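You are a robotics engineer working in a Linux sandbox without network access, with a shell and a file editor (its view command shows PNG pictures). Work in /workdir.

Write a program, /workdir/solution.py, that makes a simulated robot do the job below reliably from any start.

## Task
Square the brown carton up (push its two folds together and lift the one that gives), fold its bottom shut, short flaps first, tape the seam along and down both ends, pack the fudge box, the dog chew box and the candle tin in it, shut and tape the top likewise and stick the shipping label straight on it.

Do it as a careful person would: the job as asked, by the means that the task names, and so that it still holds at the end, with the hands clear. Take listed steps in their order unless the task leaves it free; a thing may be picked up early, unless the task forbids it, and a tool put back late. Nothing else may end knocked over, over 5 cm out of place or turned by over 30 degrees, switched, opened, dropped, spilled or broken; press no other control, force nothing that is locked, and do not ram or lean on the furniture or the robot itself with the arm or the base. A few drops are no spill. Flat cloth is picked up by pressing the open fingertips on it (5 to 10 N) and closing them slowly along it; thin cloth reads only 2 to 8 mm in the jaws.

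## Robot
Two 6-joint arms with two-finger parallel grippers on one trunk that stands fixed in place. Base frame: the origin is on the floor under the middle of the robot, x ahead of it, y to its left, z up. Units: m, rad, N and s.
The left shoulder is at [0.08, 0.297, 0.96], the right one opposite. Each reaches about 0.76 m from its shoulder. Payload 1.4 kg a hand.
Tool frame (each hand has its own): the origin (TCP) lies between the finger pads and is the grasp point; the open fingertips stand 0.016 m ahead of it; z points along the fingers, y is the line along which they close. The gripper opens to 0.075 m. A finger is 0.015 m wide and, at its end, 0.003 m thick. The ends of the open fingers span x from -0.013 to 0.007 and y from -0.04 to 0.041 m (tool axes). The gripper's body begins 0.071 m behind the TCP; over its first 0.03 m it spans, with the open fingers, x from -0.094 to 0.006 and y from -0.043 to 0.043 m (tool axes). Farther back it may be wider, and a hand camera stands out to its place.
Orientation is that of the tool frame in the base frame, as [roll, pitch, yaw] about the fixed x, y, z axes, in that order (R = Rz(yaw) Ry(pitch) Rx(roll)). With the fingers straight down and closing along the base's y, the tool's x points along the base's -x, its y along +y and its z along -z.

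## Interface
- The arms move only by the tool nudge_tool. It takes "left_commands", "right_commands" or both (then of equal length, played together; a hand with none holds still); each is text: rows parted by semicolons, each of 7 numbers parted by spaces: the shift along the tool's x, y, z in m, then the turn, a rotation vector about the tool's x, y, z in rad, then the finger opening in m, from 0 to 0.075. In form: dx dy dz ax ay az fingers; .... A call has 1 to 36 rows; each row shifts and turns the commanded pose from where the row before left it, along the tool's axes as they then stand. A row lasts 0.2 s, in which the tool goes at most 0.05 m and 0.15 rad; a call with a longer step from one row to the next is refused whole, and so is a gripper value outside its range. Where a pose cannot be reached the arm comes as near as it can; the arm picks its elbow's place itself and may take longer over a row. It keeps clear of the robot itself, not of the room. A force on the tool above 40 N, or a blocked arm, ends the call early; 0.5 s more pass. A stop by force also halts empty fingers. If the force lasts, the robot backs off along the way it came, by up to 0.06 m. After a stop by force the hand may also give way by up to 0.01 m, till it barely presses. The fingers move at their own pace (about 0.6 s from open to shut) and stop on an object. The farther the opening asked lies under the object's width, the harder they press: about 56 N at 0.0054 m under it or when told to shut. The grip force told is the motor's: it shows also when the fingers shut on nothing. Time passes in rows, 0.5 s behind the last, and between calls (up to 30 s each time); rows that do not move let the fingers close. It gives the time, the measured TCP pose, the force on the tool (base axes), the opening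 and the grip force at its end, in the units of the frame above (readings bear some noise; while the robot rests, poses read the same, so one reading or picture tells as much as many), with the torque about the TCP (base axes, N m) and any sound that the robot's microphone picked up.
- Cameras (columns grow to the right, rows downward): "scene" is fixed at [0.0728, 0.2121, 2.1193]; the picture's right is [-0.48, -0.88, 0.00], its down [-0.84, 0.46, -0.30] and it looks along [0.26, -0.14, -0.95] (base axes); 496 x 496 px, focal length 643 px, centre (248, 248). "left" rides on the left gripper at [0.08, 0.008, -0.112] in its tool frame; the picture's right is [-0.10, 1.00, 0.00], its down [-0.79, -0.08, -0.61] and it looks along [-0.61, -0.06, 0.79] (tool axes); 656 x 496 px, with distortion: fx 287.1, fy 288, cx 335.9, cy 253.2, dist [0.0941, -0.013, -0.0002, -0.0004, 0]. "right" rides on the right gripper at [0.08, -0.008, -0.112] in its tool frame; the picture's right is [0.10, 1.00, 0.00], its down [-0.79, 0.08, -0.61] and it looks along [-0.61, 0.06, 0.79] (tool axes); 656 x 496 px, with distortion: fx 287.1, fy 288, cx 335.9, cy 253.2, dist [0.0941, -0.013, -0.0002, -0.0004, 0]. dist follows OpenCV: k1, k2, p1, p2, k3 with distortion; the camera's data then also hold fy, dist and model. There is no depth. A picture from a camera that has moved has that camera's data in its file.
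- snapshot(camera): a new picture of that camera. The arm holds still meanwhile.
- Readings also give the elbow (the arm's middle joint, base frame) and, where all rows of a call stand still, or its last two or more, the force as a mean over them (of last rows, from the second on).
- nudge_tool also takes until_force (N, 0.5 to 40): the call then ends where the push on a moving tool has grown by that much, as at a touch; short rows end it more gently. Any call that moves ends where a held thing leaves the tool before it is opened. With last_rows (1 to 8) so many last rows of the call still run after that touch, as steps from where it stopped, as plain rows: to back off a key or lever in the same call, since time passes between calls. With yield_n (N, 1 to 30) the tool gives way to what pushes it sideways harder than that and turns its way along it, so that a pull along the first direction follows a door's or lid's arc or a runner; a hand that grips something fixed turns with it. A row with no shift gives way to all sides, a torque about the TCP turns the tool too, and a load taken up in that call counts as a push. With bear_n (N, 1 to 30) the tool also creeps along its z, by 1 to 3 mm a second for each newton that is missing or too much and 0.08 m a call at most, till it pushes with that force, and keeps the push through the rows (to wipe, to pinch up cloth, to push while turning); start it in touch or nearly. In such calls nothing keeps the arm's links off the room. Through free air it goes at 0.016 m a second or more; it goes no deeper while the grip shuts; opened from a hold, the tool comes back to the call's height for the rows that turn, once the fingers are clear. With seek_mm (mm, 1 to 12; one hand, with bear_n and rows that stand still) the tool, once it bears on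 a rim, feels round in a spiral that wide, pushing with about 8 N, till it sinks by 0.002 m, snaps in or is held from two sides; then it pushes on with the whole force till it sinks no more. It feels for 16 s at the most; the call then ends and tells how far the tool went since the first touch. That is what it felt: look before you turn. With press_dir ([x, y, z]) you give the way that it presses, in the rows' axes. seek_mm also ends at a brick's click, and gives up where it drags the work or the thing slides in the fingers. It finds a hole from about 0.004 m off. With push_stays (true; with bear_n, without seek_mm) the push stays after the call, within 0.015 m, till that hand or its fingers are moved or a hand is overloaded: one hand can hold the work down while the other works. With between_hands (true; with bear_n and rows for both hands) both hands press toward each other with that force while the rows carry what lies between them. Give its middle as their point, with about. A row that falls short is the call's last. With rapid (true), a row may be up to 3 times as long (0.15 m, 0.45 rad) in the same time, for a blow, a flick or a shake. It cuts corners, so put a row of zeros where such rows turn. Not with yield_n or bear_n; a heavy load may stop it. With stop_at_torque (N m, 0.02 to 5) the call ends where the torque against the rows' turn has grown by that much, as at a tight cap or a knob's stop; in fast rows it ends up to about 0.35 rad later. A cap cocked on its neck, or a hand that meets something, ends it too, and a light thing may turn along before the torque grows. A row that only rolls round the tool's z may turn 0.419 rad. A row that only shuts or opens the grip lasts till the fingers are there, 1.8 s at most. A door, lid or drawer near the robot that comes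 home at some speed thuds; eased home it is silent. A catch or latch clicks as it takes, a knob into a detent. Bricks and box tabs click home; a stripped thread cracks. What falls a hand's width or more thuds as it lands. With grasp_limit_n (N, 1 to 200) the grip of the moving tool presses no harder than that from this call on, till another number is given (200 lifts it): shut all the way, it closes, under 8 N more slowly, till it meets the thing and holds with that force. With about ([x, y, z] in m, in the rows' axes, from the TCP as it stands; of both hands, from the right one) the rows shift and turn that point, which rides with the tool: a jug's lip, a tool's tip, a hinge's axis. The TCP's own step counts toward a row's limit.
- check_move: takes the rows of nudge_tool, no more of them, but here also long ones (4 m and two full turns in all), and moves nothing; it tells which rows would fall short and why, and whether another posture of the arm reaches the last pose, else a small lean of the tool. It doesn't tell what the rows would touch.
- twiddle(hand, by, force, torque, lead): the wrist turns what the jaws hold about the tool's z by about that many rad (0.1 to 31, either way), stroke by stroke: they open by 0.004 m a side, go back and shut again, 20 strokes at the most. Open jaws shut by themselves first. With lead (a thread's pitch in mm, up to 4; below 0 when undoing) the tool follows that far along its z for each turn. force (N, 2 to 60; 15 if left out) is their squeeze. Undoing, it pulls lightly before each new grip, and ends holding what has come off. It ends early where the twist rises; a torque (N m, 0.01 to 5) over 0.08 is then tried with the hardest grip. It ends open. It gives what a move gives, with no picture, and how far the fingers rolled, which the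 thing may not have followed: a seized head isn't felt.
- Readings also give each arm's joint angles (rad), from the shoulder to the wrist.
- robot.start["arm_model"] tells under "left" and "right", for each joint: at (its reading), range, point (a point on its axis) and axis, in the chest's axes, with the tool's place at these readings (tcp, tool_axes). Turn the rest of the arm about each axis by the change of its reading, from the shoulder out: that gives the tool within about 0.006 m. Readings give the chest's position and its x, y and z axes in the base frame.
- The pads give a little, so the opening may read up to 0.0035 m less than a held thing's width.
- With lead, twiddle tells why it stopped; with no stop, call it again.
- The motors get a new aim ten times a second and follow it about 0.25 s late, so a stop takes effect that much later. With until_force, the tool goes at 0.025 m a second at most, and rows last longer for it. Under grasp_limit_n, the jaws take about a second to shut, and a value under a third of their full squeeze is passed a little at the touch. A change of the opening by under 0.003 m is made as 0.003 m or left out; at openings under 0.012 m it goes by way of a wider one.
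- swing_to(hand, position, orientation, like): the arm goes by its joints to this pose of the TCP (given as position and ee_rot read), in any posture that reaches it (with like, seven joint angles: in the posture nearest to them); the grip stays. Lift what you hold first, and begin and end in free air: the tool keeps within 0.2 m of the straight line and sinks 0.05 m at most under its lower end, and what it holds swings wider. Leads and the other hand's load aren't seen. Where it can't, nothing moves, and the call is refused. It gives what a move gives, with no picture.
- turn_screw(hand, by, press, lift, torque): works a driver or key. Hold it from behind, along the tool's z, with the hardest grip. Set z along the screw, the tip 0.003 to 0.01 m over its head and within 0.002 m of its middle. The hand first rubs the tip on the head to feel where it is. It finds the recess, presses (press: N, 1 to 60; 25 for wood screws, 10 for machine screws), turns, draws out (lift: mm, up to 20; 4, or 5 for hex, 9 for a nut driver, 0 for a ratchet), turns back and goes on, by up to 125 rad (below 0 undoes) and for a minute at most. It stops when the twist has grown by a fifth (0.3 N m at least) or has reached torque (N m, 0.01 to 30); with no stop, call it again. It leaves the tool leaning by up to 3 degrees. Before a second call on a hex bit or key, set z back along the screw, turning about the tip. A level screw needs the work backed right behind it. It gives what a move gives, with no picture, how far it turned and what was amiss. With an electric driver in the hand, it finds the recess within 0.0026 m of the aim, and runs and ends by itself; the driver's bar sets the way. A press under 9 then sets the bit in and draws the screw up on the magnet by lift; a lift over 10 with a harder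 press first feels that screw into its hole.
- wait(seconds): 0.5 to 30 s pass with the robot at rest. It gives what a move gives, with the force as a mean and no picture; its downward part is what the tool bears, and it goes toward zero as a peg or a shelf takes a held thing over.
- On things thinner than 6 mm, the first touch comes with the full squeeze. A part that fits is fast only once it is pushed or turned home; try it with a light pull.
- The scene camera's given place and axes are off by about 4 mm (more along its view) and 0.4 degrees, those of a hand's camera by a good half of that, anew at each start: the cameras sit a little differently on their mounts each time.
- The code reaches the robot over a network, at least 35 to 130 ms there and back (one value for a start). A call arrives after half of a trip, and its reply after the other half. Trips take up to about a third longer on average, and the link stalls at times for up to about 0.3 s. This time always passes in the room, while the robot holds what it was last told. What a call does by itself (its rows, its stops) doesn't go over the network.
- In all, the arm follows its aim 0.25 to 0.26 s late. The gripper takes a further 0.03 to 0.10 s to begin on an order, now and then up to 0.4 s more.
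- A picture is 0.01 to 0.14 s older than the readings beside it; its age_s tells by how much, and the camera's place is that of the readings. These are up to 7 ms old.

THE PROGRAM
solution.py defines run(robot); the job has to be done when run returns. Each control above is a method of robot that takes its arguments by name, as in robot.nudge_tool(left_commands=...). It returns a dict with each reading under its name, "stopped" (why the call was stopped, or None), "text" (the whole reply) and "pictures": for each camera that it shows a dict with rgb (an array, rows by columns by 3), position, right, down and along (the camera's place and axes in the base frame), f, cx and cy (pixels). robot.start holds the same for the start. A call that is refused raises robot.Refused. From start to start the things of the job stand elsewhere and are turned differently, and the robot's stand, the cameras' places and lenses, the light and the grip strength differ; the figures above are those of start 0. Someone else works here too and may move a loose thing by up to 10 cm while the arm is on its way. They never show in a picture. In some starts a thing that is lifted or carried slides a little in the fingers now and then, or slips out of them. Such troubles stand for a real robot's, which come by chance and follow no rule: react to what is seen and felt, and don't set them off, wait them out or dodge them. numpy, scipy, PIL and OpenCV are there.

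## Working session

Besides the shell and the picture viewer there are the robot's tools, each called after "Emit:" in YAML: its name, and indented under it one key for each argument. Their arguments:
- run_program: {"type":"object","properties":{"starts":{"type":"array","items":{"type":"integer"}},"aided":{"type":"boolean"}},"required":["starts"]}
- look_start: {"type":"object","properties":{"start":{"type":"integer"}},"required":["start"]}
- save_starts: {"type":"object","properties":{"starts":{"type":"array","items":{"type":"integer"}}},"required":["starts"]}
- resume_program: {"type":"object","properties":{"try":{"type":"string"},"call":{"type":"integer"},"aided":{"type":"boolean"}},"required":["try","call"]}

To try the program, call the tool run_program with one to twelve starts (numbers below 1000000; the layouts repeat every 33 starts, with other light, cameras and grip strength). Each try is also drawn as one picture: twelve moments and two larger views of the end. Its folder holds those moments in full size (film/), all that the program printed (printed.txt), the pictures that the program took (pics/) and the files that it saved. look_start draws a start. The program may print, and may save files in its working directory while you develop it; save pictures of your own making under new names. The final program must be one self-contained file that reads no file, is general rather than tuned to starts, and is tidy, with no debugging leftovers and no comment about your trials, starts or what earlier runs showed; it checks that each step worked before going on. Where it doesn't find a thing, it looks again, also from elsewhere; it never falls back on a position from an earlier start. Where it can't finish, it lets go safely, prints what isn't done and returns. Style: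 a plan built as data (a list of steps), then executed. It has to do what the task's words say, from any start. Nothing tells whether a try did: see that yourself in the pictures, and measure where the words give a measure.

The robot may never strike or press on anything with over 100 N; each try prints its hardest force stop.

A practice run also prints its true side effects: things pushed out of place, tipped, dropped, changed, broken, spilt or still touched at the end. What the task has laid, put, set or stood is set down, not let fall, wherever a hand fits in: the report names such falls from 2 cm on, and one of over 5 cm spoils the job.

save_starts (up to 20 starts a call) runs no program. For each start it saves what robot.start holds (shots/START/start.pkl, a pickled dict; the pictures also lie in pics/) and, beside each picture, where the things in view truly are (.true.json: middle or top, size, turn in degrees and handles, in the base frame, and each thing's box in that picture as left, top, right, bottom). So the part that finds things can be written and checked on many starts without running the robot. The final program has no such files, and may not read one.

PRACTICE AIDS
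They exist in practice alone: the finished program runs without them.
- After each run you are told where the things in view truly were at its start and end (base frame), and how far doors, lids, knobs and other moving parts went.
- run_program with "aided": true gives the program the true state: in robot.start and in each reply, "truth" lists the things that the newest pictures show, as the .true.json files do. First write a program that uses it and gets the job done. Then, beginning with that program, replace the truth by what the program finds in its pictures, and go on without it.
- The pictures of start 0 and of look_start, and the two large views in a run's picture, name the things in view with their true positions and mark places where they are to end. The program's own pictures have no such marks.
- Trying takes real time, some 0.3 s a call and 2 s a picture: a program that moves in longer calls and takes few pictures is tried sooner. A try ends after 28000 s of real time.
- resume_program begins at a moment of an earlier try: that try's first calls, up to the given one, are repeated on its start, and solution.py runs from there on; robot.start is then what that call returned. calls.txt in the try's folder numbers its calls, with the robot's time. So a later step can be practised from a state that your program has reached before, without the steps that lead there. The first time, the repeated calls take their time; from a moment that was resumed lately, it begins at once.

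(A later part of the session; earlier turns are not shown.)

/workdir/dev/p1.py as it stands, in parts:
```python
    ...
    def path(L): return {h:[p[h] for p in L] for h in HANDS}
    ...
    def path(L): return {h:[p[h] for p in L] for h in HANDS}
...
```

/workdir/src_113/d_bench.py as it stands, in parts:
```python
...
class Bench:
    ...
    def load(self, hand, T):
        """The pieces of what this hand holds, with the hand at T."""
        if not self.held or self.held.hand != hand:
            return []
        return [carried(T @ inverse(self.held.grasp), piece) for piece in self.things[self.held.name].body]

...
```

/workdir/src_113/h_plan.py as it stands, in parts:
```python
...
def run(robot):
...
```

View /workdir/runs/113_start207/film.png

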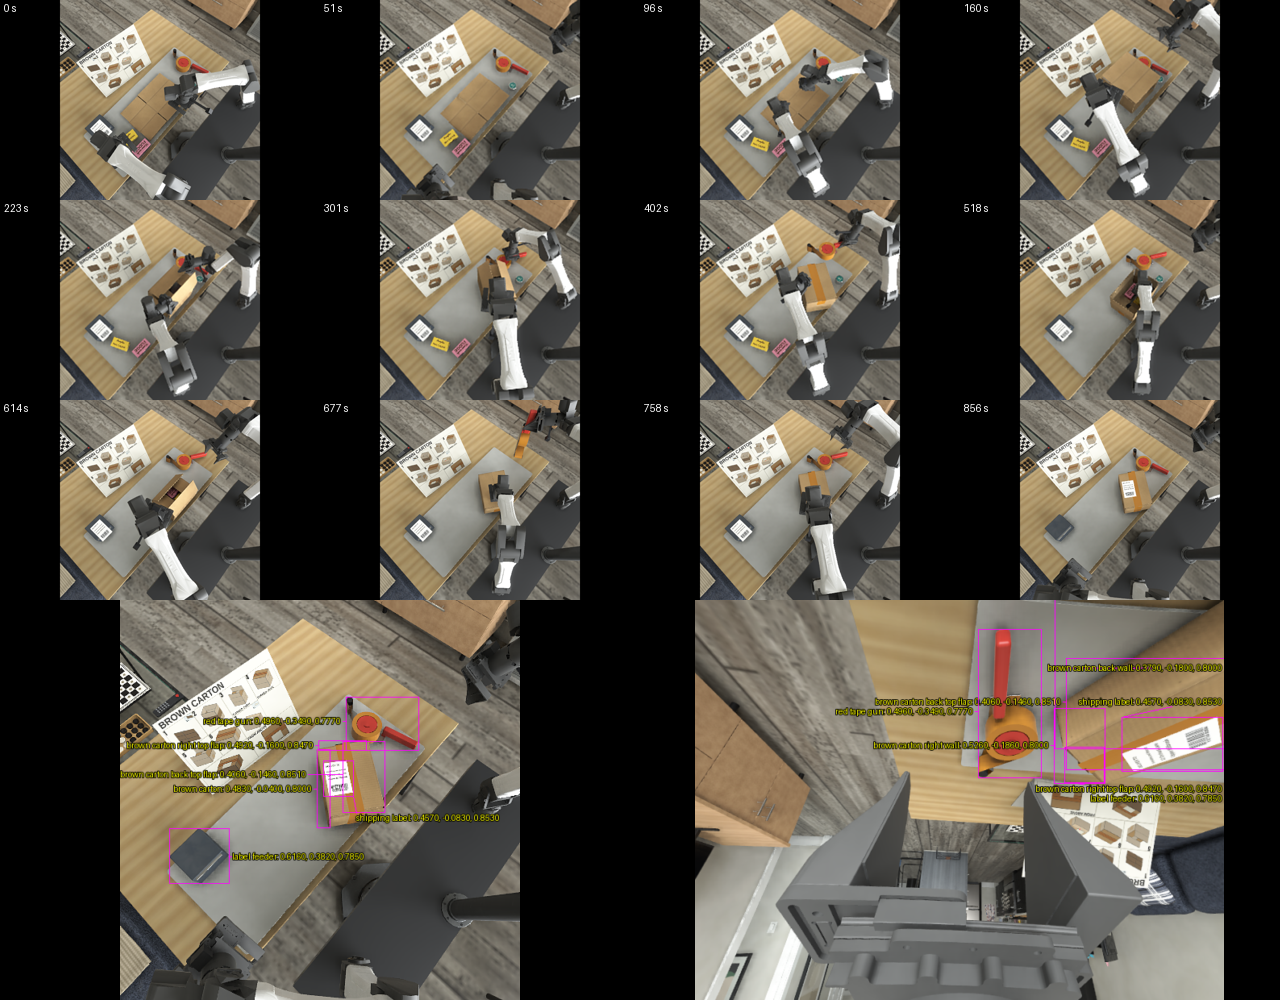

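```bash
cd /workdir; sed -n 69,200p src/g_tape.py; ls runs/113_start207/pics/*.png | xargs -n1 basename | sed 's/.png//' | tr '\n' ' '; cat runs/113_start207/pics/466_right.json | head -c 700
```

```text
def tape_seam(bench):
    """Tapes the seam, unless the tape is on already."""
    ready_gun(bench)
    if min(bench.carton[[5, 7]]) > 70 and is_taped(bench):
        return
    bench.carton[[5, 7]] = 50
    slide(bench, "taping")
    hold_shut(bench)
    take_gun(bench)
    roll_strip(bench)
    put_back(bench)
    if not is_taped(bench):
        raise Trouble("the tape does not run along the seam and down both ends")


def roll_strip(bench):
    """Rolls one strip up the right end, along the seam and down the left end, while the left hand steadies."""
    rig, C = bench.rig, frame(bench.carton, bench.shape.hinge + 0.002)
    beside = tip(carried(C, [0.062, 0.05, 0]), dipped(level(-100), 33), x=level(80))

    def gun(y, z, tilt, along, up):
        return loaded(bench, C @ rolling(y, z, tilt), C[:3, :3] @ [0, along, up])

    def steadying(along):
        return rig.pushing("left", beside, C[:3, :3] @ [0, 0.7 * max(along, 0), -14])

    def roller():
        return carried(inverse(C) @ rig.at("right") @ inverse(bench.held.grasp), ROLLER)
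    for speed, points in TAPE_ON:
        rig.move(step=speed, rest=1, right=[gun(*point) for point in points])
    wall = roller()[1]
    for point in TAPE_UP:
        rig.move(step=0.008, rest=1, right=gun(*point))
        if roller()[1] > wall + 0.012 and roller()[2] > 0:
            break
    for speed, points in TAPE_OVER:
        rig.move(step=speed, rest=1, right=[gun(*point) for point in points])
        if roller()[2] < 0:
            raise Trouble("the roller does not come over the edge")
    rig.move(left=[shifted(rig.at("left"), UP * 0.03), shifted(beside, UP * 0.04)])
    rig.move(step=0.012, rest=1, jaws={"left": 0}, left=steadying(0))
    for speed, points in TAPE_OFF:
        rig.move(step=speed, rest=1, right=[gun(*point) for point in points], left=[steadying(point[3]) for point in points])
    rig.move(step=0.02, left=[rig.at("left"), shifted(rig.at("left"), UP * 0.06)])
    bench.carton[4:] = 90


def is_taped(bench):
    """Looks at the strip, if need be also from squarely before the carton's ends."""
    views = bench.find_carton(steps=(0.008, 0.008, 4, 0, 0, 10, 0, 10))
    if min(tape_cover(bench, views)) < 0.75:
        bench.watch(HANDS, frame(bench.carton, bench.shape.hinge)[:3, 3], (0, 0.4, 0.2), bench.carton[2] / 2)
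        views += bench.look(*HANDS)
    return min(tape_cover(bench, views)) > 0.75


def tape_cover(bench, views):
    """The shares of the right end's top 3 cm, the seam and the left end's top 3 cm that show tape."""
    C = frame(bench.carton, bench.shape.hinge + 0.002)
    down = np.outer(np.linspace(-0.03, -0.004, 8), UP)
    stretches = [(down - HALF_LENGTH * Y, -Y), (np.outer(np.linspace(-0.115, 0.115, 40), Y), UP), (down + HALF_LENGTH * Y, Y)]
    shares = []
    for points, normal in stretches:
        votes = np.zeros(len(points))
        for view in views:
            facing = unit(carried(inverse(C), view.place[:3, 3]) - points.mean(0)) @ normal
            pixels = view.project(carried(C, points[:, None] + np.outer([-0.06, -0.012, 0.012, 0.06], X)))
            redness = view.read(view.tint, pixels)[..., 0]
            taped = redness[:, 1:3].max(axis=1) > redness[:, [0, 3]].mean(axis=1) + 0.06
            votes += (facing > 0.2) * facing * view.read(view.free, pixels).all(axis=1) * np.where(taped, 1, -1)
        shares.append(np.mean(votes[votes != 0] > 0) if votes.any() else 0.0)
    return shares


def label_spot(bench):
    """The label's place in the middle of the far flap."""
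    return frame(bench.carton, UPRIGHT + 0.0025) @ pose([0.04, 0, 0])


def label_presser(bench, x, y, height, force=0.0):
    return bench.rig.pushing("right", tip(carried(label_spot(bench), [x, y, height]), dipped(Y, 60), x=-Y), -UP * force)


def peel_label(bench):
    """Pinches the label's free end and peels it off its feeder."""
    rig = bench.rig
    bench.park("right")
    bench.find(LABEL)
    F = frame(bench.places[LABEL], 0.075)
    T = tip([-0.041, 0, -0.003], dipped(X, 18), y=-UP)
    ready = F @ shifted(T, [-0.035, 0, 0.008])
    bench.travel({"left": 0.03}, left=F @ shifted(T, [-0.06, 0, 0.1]))
    rig.move(rest=1, left=ready)
    rig.settle("left", ready)
    corrected = rig.settle("left", ready)
    rig.move(step=0.01, rest=1, left=corrected(F @ T))
    rig.grip(200, left=0)
    rig.move(step=0.005, rest=1, left=corrected(F @ shifted(T, [-0.005, 0, 0.015])))
    rig.move(step=0.012, left=[corrected(F @ shifted(T, d)) for d in ([-0.03, 0, 0.06], [-0.05, 0, 0.13])])
    view, = bench.look("left")
    if view.share("white", carried(F, box(np.linspace(-0.05, 0.05, 11), np.linspace(-0.03, 0.03, 7), [0]))) > 0.4:
        raise Trouble("the label stays on its feeder")


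def lay_label(bench):
    """Lays the label along the far flap, far end first, and holds it there while the left fingers slip off."""
    rig, M = bench.rig, label_spot(bench)

    def laying(height):
        return M @ tip([0, np.sqrt(0.098 ** 2 - min(height, 0.056) ** 2) - 0.057, height + 0.003], dipped(-Y, 18), y=-UP)
    rig.move(rest=1, left=[shifted(laying(0.12), 0.03 * M[:3, 1]), laying(0.075)])
    corrected = rig.settle("left", laying(0.075))
    for heights in ((0.056, 0.045, 0.03), (0.015, 0)):
        rig.move(step=0.006, rest=1, left=[corrected(laying(height)) for height in heights])
    bench.travel({"right": 0}, right=label_presser(bench, 0, -0.02, 0.03))
    rig.move(step=0.008, rest=1, right=label_presser(bench, 0, -0.02, 0, 6))
    rig.grip(left=0.012)
    rig.move(step=0.008, left=[shifted(rig.aimed("left"), M[:3, :3] @ d) for d in ([0, 0.03, 0.006], [0, 0.08, 0.03])])
    bench.park("left")
    rig.move(step=0.015, right=label_presser(bench, 0, -0.02, 0.04))


def press_label(bench):
    """Presses the label on all over, and looks whether it lies straight."""
    for spot in [(-0.02, -0.04), (0.02, -0.04), (0.02, 0), (-0.02, 0), (-0.02, 0.04), (0.02, 0.04)]:
        above, pressing = label_presser(bench, *spot, 0.015), label_presser(bench, *spot, 0, 6)
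        bench.travel({"right": 0}, right=above)
        bench.rig.move(step=0.012, right=[pressing] * 4 + [above])
    views = bench.find_carton(steps=(0.008, 0.008, 4, 0, 0, 0, 0, 0))
    if not any(label_is_straight(bench, view) for view in views):
        raise Trouble("the label does not lie straight on the carton")
000_left 000_right 000_scene 005_scene 007_left 010_left 012_left 014_left 017_left 019_left 023_right 026_right 028_right 030_right 033_right 035_right 038_scene 041_left 043_left 050_left 053_right 055_right 062_right 070_left 071_right 072_scene 074_left 075_right 076_scene 106_left 107_right 108_scene 120_left 121_right 122_scene 130_left 131_right 132_scene 151_left 152_right 153_scene 160_left 161_right 162_scene 170_left 171_right 172_scene 179_left 180_right 181_scene 183_right 185_right 192_right 198_left 199_right 200_scene 203_right 205_right 210_right 211_scene 243_right 246_left 247_right 248_scene 255_left 256_right 257_scene 269_left 270_right 271_scene 274_left 276_left 286_left 289_left 291_left 301_left 304_right 306_right 316_right 323_left 324_right 325_scene 342_left 343_right 344_scene 350_left 351_right 352_scene 359_left 360_right 361_scene 367_left 368_right 369_scene 372_right 374_right 378_right 379_scene 409_right 413_left 414_right 415_scene 417_right 419_right 425_right 429_left 440_left 465_left 466_right 467_scene {"position": [0.4726, -0.4656, 1.0991], "right": [-0.9245, -0.1121, -0.3643], "down": [-0.3789, 0.3745, 0.8463], "along": [0.0415, 0.9204, -0.3887], "f": 287.1, "cx": 335.9, "cy": 253.2, "fy": 288.0, "dist": [0.0941, -0.013, -0.0002, -0.0004, 0], "model": "radial", "age_s": 0.071}
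```

```bash
cd /workdir; cat > dev/sheet.py <<'E'
import sys,glob,json,cv2,numpy as np,os
def crop(f,P,half,size=250):
    j=json.load(open(f[:-4]+'.json')); im=cv2.imread(f); d=np.array(P)-j['position']
    z=d@j['along']; u=j['cx']+j['f']*(d@j['right'])/z; v=j['cy']+j['f']*(d@j['down'])/z; r=j['f']*half/z
    s=size/(2*r); M=np.array([[s,0,size/2-s*u],[0,s,size/2-s*v]]); out=cv2.warpAffine(im,M,(size,size),flags=cv2.INTER_CUBIC)
    cv2.putText(out,os.path.basename(f)[:5],(2,12),0,.4,(255,255,0),1); return out
def row(run):
    F=sorted(glob.glob('runs/%s/pics/*.png'%run)); c=[os.path.basename(f).split('_')[1][0] for f in F]; s=''.join(c)
    trip=[i for i in range(len(F)-2) if s[i:i+3]=='lrs']
    take=[i for i in range(20,len(F)-1) if s[i:i+2]=='rs' and s[i-1]!='l']
    checks=sorted({min(t for t in trip if t>i) for i in take})
    # packing: the longest run of single pictures with left ones between two triples, after the first take
    gaps=[(s[a+3:b].count('l'),b) for a,b in zip(trip,trip[1:]) if a>take[0] and b<take[-1]]
    end=max(gaps)[1]; bottom=max(t for t in checks if t<end); top=checks[-1]
    P=[.49,-.04,.81]; ims=[crop(F[i],P,.2) for i in (bottom,bottom+1)]+[crop(F[end-1],[.46,-.06,.8],.2)]+[crop(F[i],P,.2) for i in (top,top+1,trip[-1],trip[-1]+1)]
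    cv2.putText(ims[0],run[-3:],(2,240),0,.8,(0,255,0),2); print(run,'takes',len(take),'checks',len(checks),'pics',len(F)); return np.hstack(ims)
B=sys.argv[1]; S=sys.argv[2].split(',')
for k in range(0,len(S),4): cv2.imwrite('v/s%d.png'%(k//4),np.vstack([row('%s_start%s'%(B,s)) for s in S[k:k+4]]))
E
python3 dev/sheet.py 113 207,208,209,210,211,212,213,214,215,216,168,186
```

```text
113_start207 takes 2 checks 2 pics 110
113_start208 takes 2 checks 2 pics 107
113_start209 takes 2 checks 2 pics 109
113_start210 takes 2 checks 2 pics 105
113_start211 takes 2 checks 2 pics 105
113_start212 takes 3 checks 3 pics 155
113_start213 takes 2 checks 2 pics 105
113_start214 takes 2 checks 2 pics 109
113_start215 takes 2 checks 2 pics 105
113_start216 takes 2 checks 2 pics 105
113_start168 takes 2 checks 2 pics 102
113_start186 takes 2 checks 2 pics 136
```

View /workdir/v/s0.png

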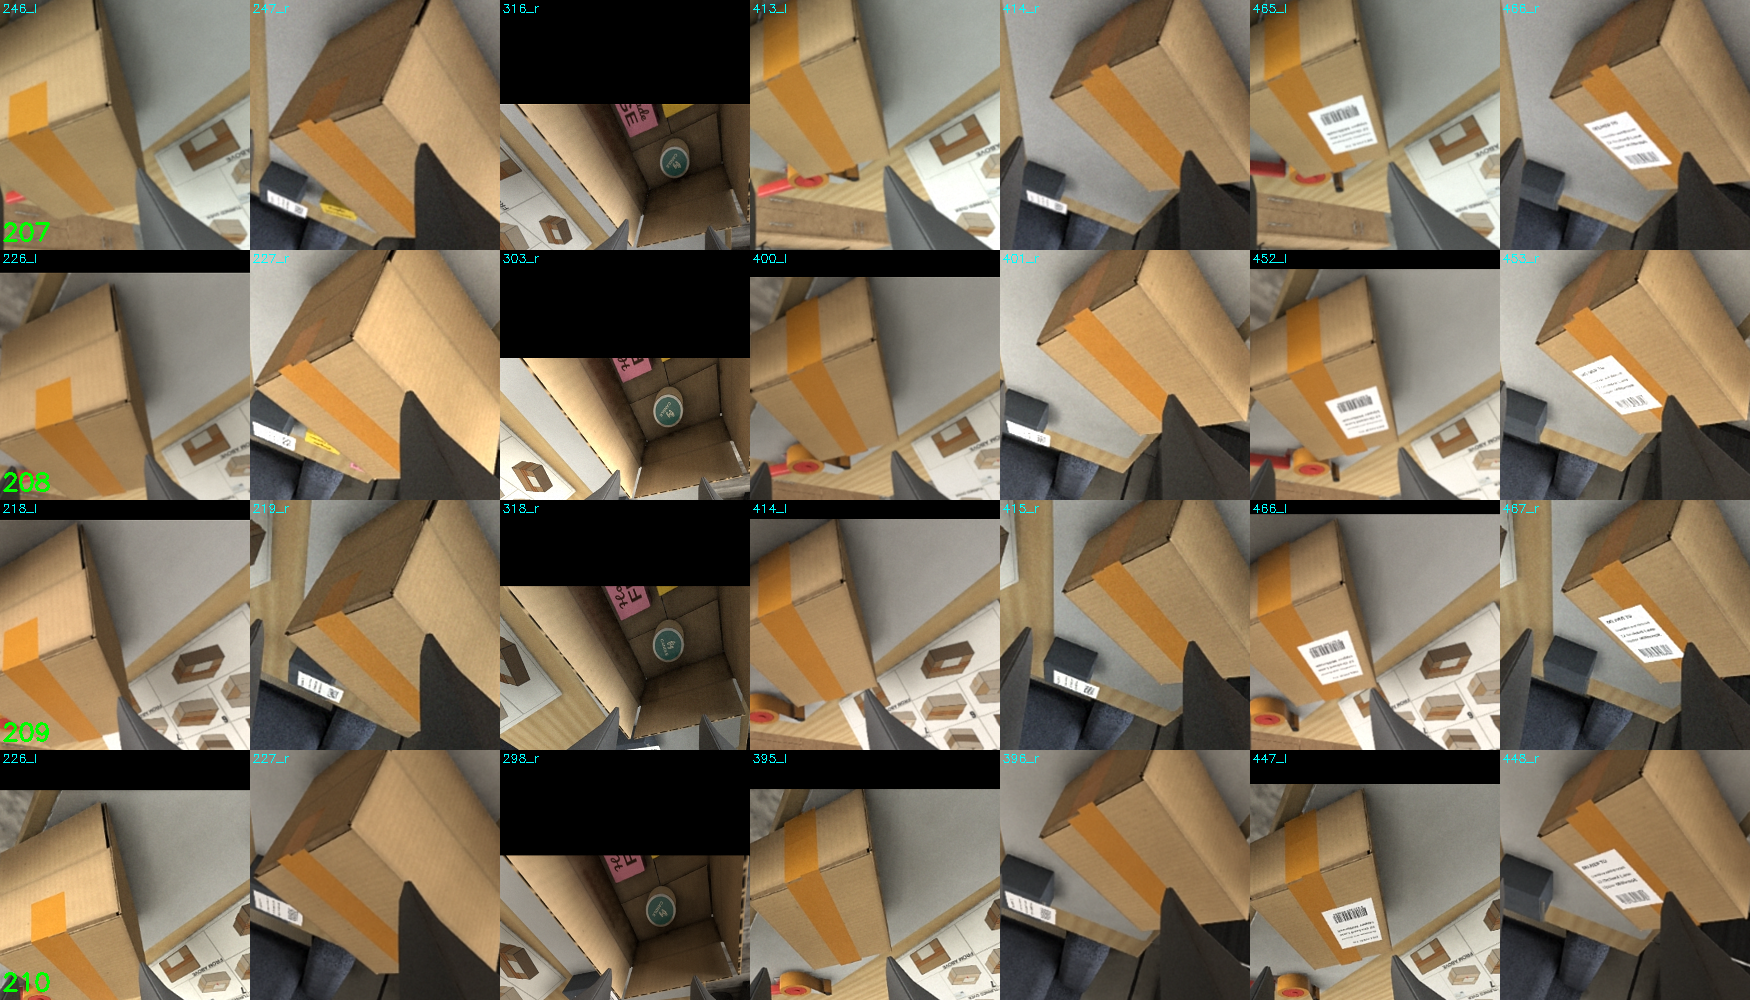

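View /workdir/v/s1.png

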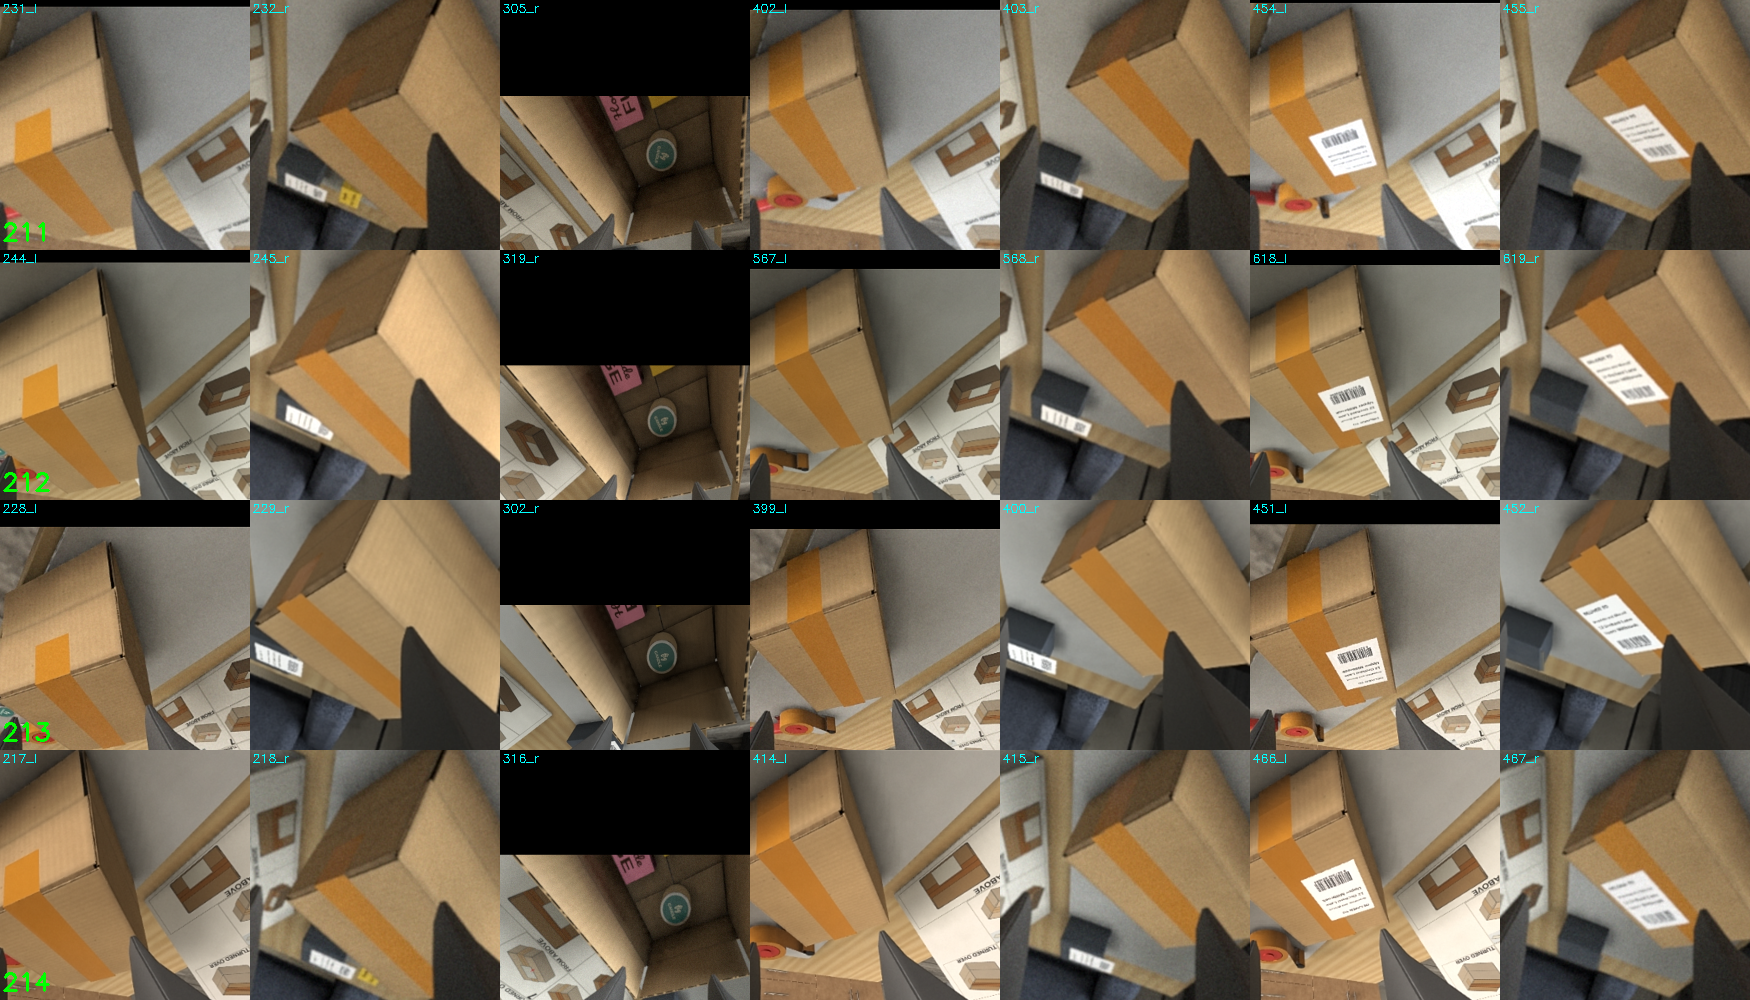

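View /workdir/v/s2.png

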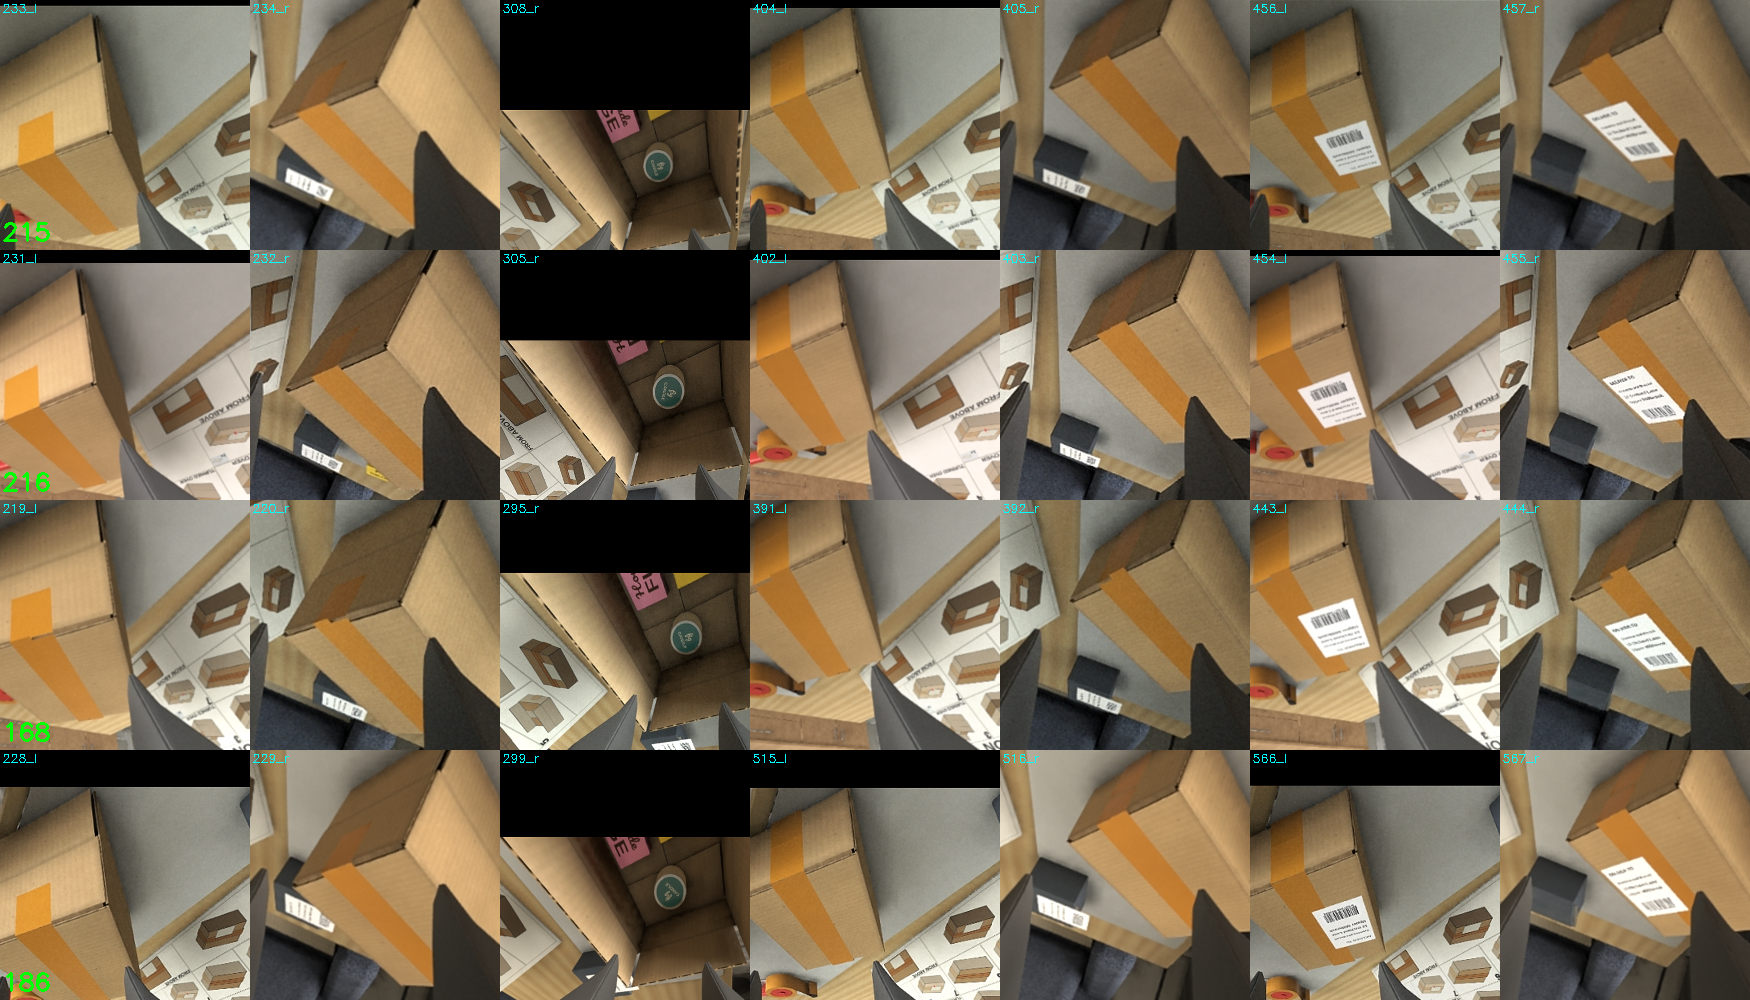

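```bash
cd /workdir; for s in 212 186 213 214 209; do echo "== $s"; ls runs/113_start$s/pics/*.png | xargs -n1 basename | sed 's/.png//; s/_\(.\).*/\1/' | tail -n +18 | tr '\n' ' '; echo; done; for s in 168 186 207 208 209 210 211 212 213 214 215 216; do echo $s waits: $(grep -w wait runs/113_start$s/calls.txt | awk '{printf "%s(%ss) ",$1,$2}'); done; grep -n "rig.wait(" src/*.py
```

```text
== 212
040l 042l 049l 052r 054r 061r 064l 065r 066s 097l 098r 099s 114l 115r 116s 128l 129r 130s 138l 139r 140s 159l 160r 161s 168l 169r 170s 178l 179r 180s 182r 184r 191r 197l 198r 199s 202r 204r 209r 210s 242r 244l 245r 246s 253l 254r 255s 267l 268r 269s 272l 274l 284l 287l 289l 299l 302r 304r 307r 319r 327l 328r 329s 346l 347r 348s 354l 355r 356s 363l 364r 365s 371l 372r 373s 375r 377r 381r 382s 412r 415l 416r 417s 425l 426r 427s 429l 430r 431s 437l 438r 439s 441r 443r 454l 455r 456s 459r 462r 464r 470r 472r 474r 481r 483l 484r 485s 491l 492r 493s 495r 497r 507l 508r 509s 512r 515l 516r 517s 523l 524r 525s 528r 530r 534r 535s 564r 567l 568r 569s 571r 573r 579r 583l 593l 618l 619r 620s 
== 186
040l 042l 049l 052l 054l 062l 064l 066r 067s 098l 099r 100s 112l 113r 114s 122l 123r 124s 143l 144r 145s 152l 153r 154s 162l 163r 164s 166r 168r 175r 181l 182r 183s 186r 188r 193r 194s 225r 228l 229r 230s 237l 238r 239s 251l 252r 253s 256l 258l 268l 271l 273l 283l 286r 288r 299r 307l 308r 309s 326l 327r 328s 334l 335r 336s 343l 344r 345s 351l 352r 353s 355r 357r 369l 370r 371s 374r 377r 380r 393r 396r 398r 415l 416r 417s 423l 424r 425s 427r 429r 440l 441r 442s 445r 448r 450r 456r 459r 461r 467r 473l 474r 475s 477r 479r 483r 484s 513r 515l 516r 517s 519r 521r 527r 531l 541l 566l 567r 568s 
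== 213
040l 042l 049l 058l 059r 060s 062l 063r 064s 095l 096r 097s 109l 110r 111s 119l 120r 121s 140l 141r 142s 149l 150r 151s 159l 160r 161s 163r 165r 172r 179l 180r 181s 184r 186r 191r 192s 224r 228l 229r 230s 237l 238r 239s 251l 252r 253s 256l 258l 268l 271l 273l 283l 286r 288r 291r 302r 310l 311r 312s 329l 330r 331s 337l 338r 339s 346l 347r 348s 354l 355r 356s 359r 361r 365r 366s 395r 399l 400r 401s 403r 405r 411r 415l 426l 451l 452r 453s 
== 214
040l 042l 050l 052l 053r 054s 085l 086r 087s 099l 100r 101s 109l 110r 111s 130l 131r 132s 139l 140r 141s 149l 150r 151s 153r 155r 162r 169l 170r 171s 174r 176r 181r 182s 213r 217l 218r 219s 226l 227r 228s 240l 241r 242s 245l 247l 258l 259r 260s 263l 266l 269l 271l 281l 284l 286l 296l 299r 301r 304r 316r 324l 325r 326s 343l 344r 345s 351l 352r 353s 360l 361r 362s 368l 369r 370s 373r 375r 379r 380s 410r 414l 415r 416s 418r 420r 426r 430l 440l 466l 467r 468s 
== 209
040l 042l 049l 052l 053r 054s 085l 086r 087s 099l 100r 101s 110l 111r 112s 131l 132r 133s 140l 141r 142s 150l 151r 152s 154r 156r 163r 170l 171r 172s 175r 177r 182r 183s 215r 218l 219r 220s 227l 228r 229s 241l 242r 243s 246l 248l 259l 260r 261s 264l 267l 270l 272l 282l 285l 287l 297l 301r 303r 306r 318r 325l 326r 327s 344l 345r 346s 352l 353r 354s 361l 362r 363s 369l 370r 371s 374r 376r 380r 381s 410r 414l 415r 416s 418r 420r 426r 430l 441l 466l 467r 468s 
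168 waits: 66(110.2s)
186 waits: 76(133.9s) 323(650.9s) 364(738.8s) 367(744.1s) 392(787.6s)
207 waits: 84(150.0s)
208 waits: 74(124.2s)
209 waits: 66(108.9s) 219(417.8s)
210 waits: 74(130.8s)
211 waits: 76(129.4s)
212 waits: 76(136.1s) 90(164.5s) 377(775.7s) 406(822.2s) 458(911.5s)
213 waits: 74(126.8s)
214 waits: 66(118.0s) 219(421.9s)
215 waits: 66(113.4s) 80(141.8s)
216 waits: 76(129.6s)
src/e_carton.py:98:    rig.wait(seconds)
src/h_plan.py:39:    rig.wait(1.5)
```

```bash
cd /workdir; sed -n 88,135p src/e_carton.py; cat > dev/pp.py <<'E'
import sys,glob,cv2,numpy as np
ims=[]
for a in sys.argv[2:]:
    s,ns=a.split(':')
    for n in ns.split(','):
        f=glob.glob('runs/113_start%s/pics/%s_*.png'%(s,n))[0]; im=cv2.imread(f)
        im=im[70:370,120:420] if 'scene' in f else cv2.resize(im[:400,128:528],(300,300),interpolation=cv2.INTER_AREA)
        im=im.copy(); cv2.putText(im,'%s %s'%(s,n),(2,16),0,.6,(0,255,0),2); ims.append(im)
ims+=[ims[0]*0]*(-len(ims)%6); cv2.imwrite('v/%s.png'%sys.argv[1],np.vstack([np.hstack(ims[i:i+6]) for i in range(0,len(ims),6)]))
E
python3 dev/pp.py a 212:382,412,415,416,417,427,439,456,485,509,525,535 186:353,371,417,442,475,484
```

```text
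def overbend(bench, seconds):
    """Slides the opened carton to where there is room, holds its walls past square and measures how they rest."""
    rig, spot = bench.rig, work_spot(bench.board, "squaring") + UP * bench.carton[2]
    rig.move(step=0.01, left=frame(bench.carton) @ stop_finger(0.117, 0.012, 38))
    C, bench.carton = frame(spot), np.r_[spot, 88]
    rig.move(step=0.01, left=C @ stop_finger(0.117, 0.012, 38), right=C @ fold_finger(0.28, 35))
    rig.move(step=0.01, turn=3.5, left=C @ stop_finger(0.117, 0.009, 55), right=C @ corner_finger(95))
    rig.move(step=0.01, right=[C @ corner_finger(walls) for walls in (110, 120, 128)])
    rig.wait(seconds)
    back = [corner_finger(walls) for walls in (115, 100, 90)]
    back += [shifted(corner_finger(85), 0.03 * UP), shifted(corner_finger(70), [0, -0.05, 0.04])]
    rig.move(step=0.015, right=[C @ T for T in back])
    rig.move(left=C @ stop_finger(0.167, 0.09, 55))
    bench.find_carton()


def true_up(bench):
    """Bends the walls over again as long as they rest short of square."""
    for _ in range(3):
        if bench.carton[3] > 84:
            break
        C, walls = frame(bench.carton), bench.carton[3]
        beside = C @ shifted(corner_finger(walls), [0, -0.035, -0.006])
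        bench.travel({h: 0 for h in HANDS}, left=C @ stop_finger(0.14, 0.07, 38), right=shifted(beside, UP * 0.04))
        bench.rig.move(step=0.015, left=[C @ stop_finger(y, -0.002, 38) for y in (0.13, 0.117)], right=[beside] * 2)
        bench.rig.move(step=0.01, right=[C @ shifted(corner_finger(angle), -0.006 * UP) for angle in np.linspace(walls, 88, 6)])
        overbend(bench, np.interp(walls, (40, 76, 84), (12, 5, 1.5)))
    if bench.carton[3] <= 84:
        raise Trouble("the walls spring back too far")


def stand_up(bench):
    """Takes the lying carton by its upper flap and stands it on its far end."""
    if bench.shape is not lying:
        return
    rig, C, walls = bench.rig, frame(bench.carton), bench.carton[3]
    flap = np.array([-0.108, -0.17 * cos(walls), 0.17 * sin(walls)])
    spot = work_spot(bench.board, "folding")

    def hand(point, pitch):
        return pose(point, rot(Y, pitch) @ axes(level(20), y=-UP))

    def hanging(tilt, height=0.0):
        return frame(spot) @ hand([-0.077, -0.02, height] + rot(Y, tilt) @ [-0.243, 0, 0.17], 76)
    bench.travel({"right": 0.06}, left=PARKED["left"], right=C @ hand(flap + [-0.075, -0.08, 0.06], 45))
    rig.move(step=0.025, rest=1, right=[C @ hand(flap + [-0.06, -0.02, 0.022], 35), C @ hand(flap + UP * 0.005, 25)])
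```

View /workdir/v/a.png

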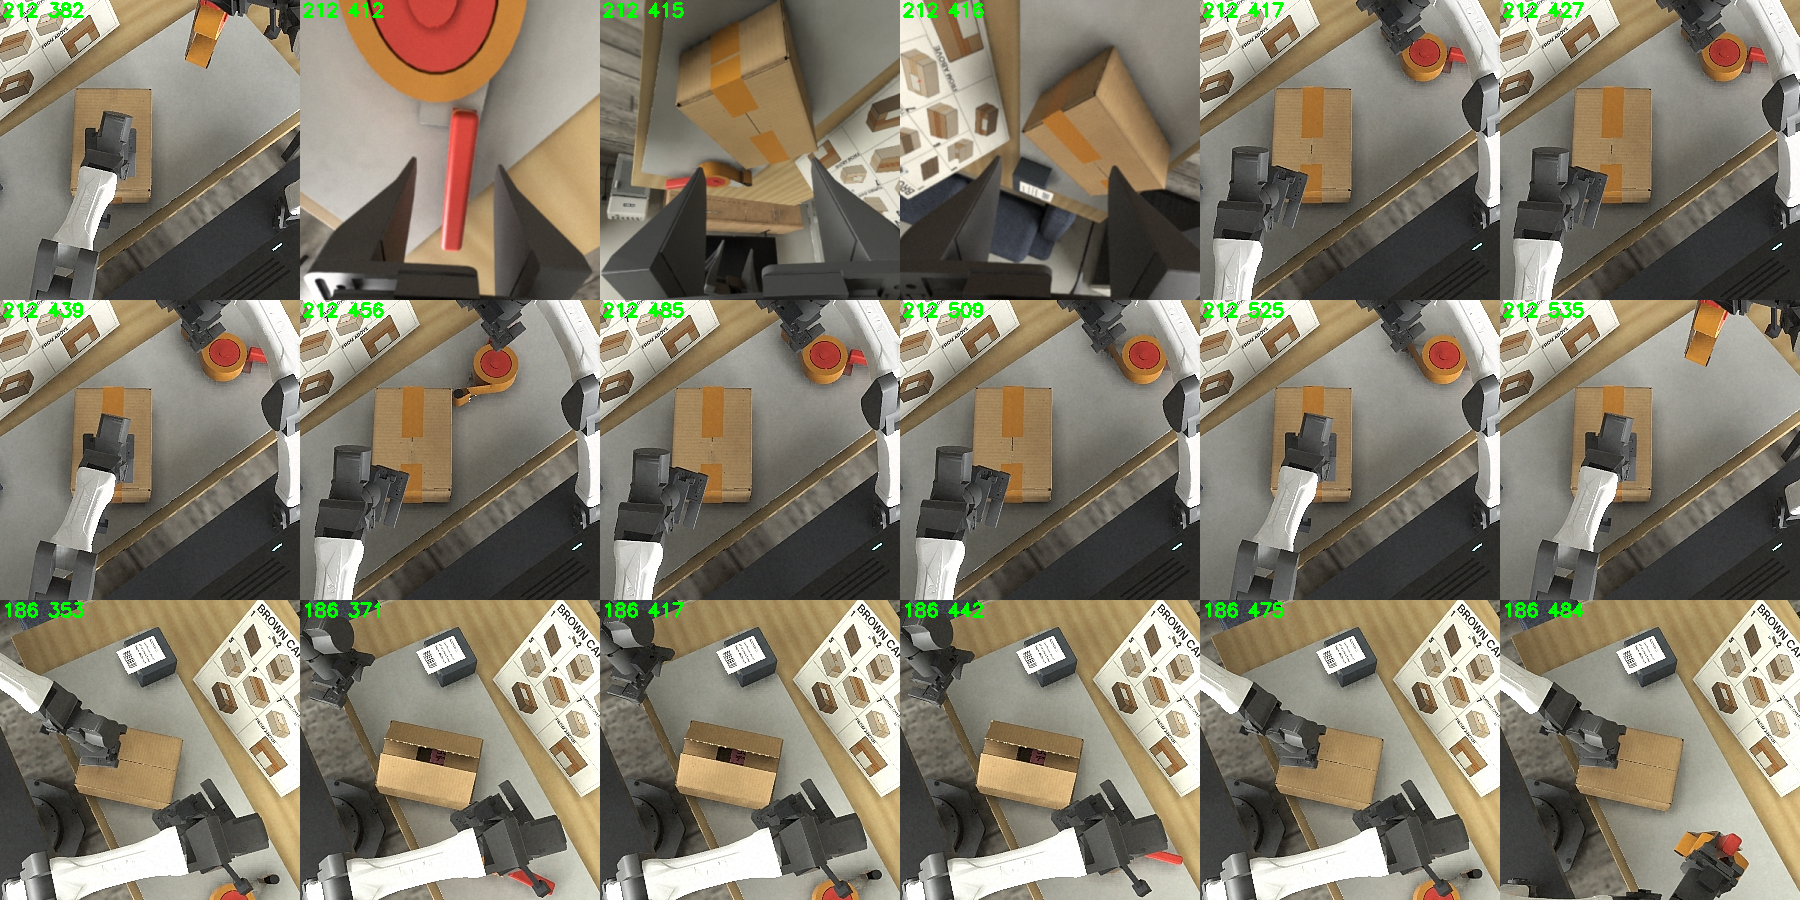

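```bash
cd /workdir; python3 - <<'E'
import glob,cv2,numpy as np
ims=[]
for s,ns in (('186','357,374,377,380,393,396,398,429,445,448,456,467'),('212','443,459,464,470,481,497,512,530'),('209','248,264'),('214','247,263')):
    for n in ns.split(','):
        f=glob.glob('runs/113_start%s/pics/%s_*.png'%(s,n))[0]; im=cv2.resize(cv2.imread(f)[:420],(300,192),interpolation=cv2.INTER_AREA)
        cv2.putText(im,'%s %s'%(s,n),(2,16),0,.6,(0,255,0),2); ims.append(im)
for s,n in (('213','283'),('214','296'),('210','278'),('216','286'),('186','283'),('208','283')):
    F=sorted(glob.glob('runs/113_start%s/pics/*_left.png'%s)); f=min(F,key=lambda f:abs(int(f.split('/')[-1][:3])-int(n))); im=cv2.resize(cv2.imread(f)[:420],(300,192),interpolation=cv2.INTER_AREA)
    cv2.putText(im,'%s %s'%(s,f.split('/')[-1][:3]),(2,16),0,.6,(0,255,0),2); ims.append(im)
cv2.imwrite('v/a.png',np.vstack([np.hstack(ims[i:i+6]) for i in range(0,len(ims),6)]))
E
sed -n '338,372p' runs/113_start186/calls.txt | tr '\n' ';'; echo; grep -n "failed_tries" src/*.py
```

```text
338 677.7 s snapshot;339 679.5 s nudge_tool;340 682.5 s nudge_tool;341 682.7 s snapshot;342 685.8 s nudge_tool;343 687.7 s nudge_tool;344 689.2 s nudge_tool;345 691.1 s nudge_tool;346 698.2 s nudge_tool;347 701.5 s nudge_tool;348 702.9 s nudge_tool;349 705.2 s nudge_tool;350 707.0 s nudge_tool;351 708.4 s nudge_tool;352 712.9 s nudge_tool;353 713.0 s snapshot;354 715.6 s nudge_tool;355 720.4 s nudge_tool;356 720.5 s snapshot;357 722.8 s nudge_tool;358 722.9 s snapshot;359 724.2 s nudge_tool;360 728.7 s nudge_tool;361 733.4 s nudge_tool;362 734.8 s nudge_tool;363 736.7 s nudge_tool;364 738.8 s wait;365 740.1 s nudge_tool;366 742.0 s nudge_tool;367 744.1 s wait;368 745.5 s nudge_tool;369 747.3 s nudge_tool;370 750.4 s nudge_tool;371 751.2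 s swing_to;372 752.0 s swing_to;
src/d_bench.py:22:        self.held, self.homes, self.way_back, self.failed_tries = None, {}, [], 0
src/e_carton.py:188:    sink = np.interp(bench.carton[3], (89.5, 91.5), (0, 0.003)) + (0, 0.003, -0.003, 0.005)[bench.failed_tries]
src/h_plan.py:63:    for bench.failed_tries in range(TRIES):
```

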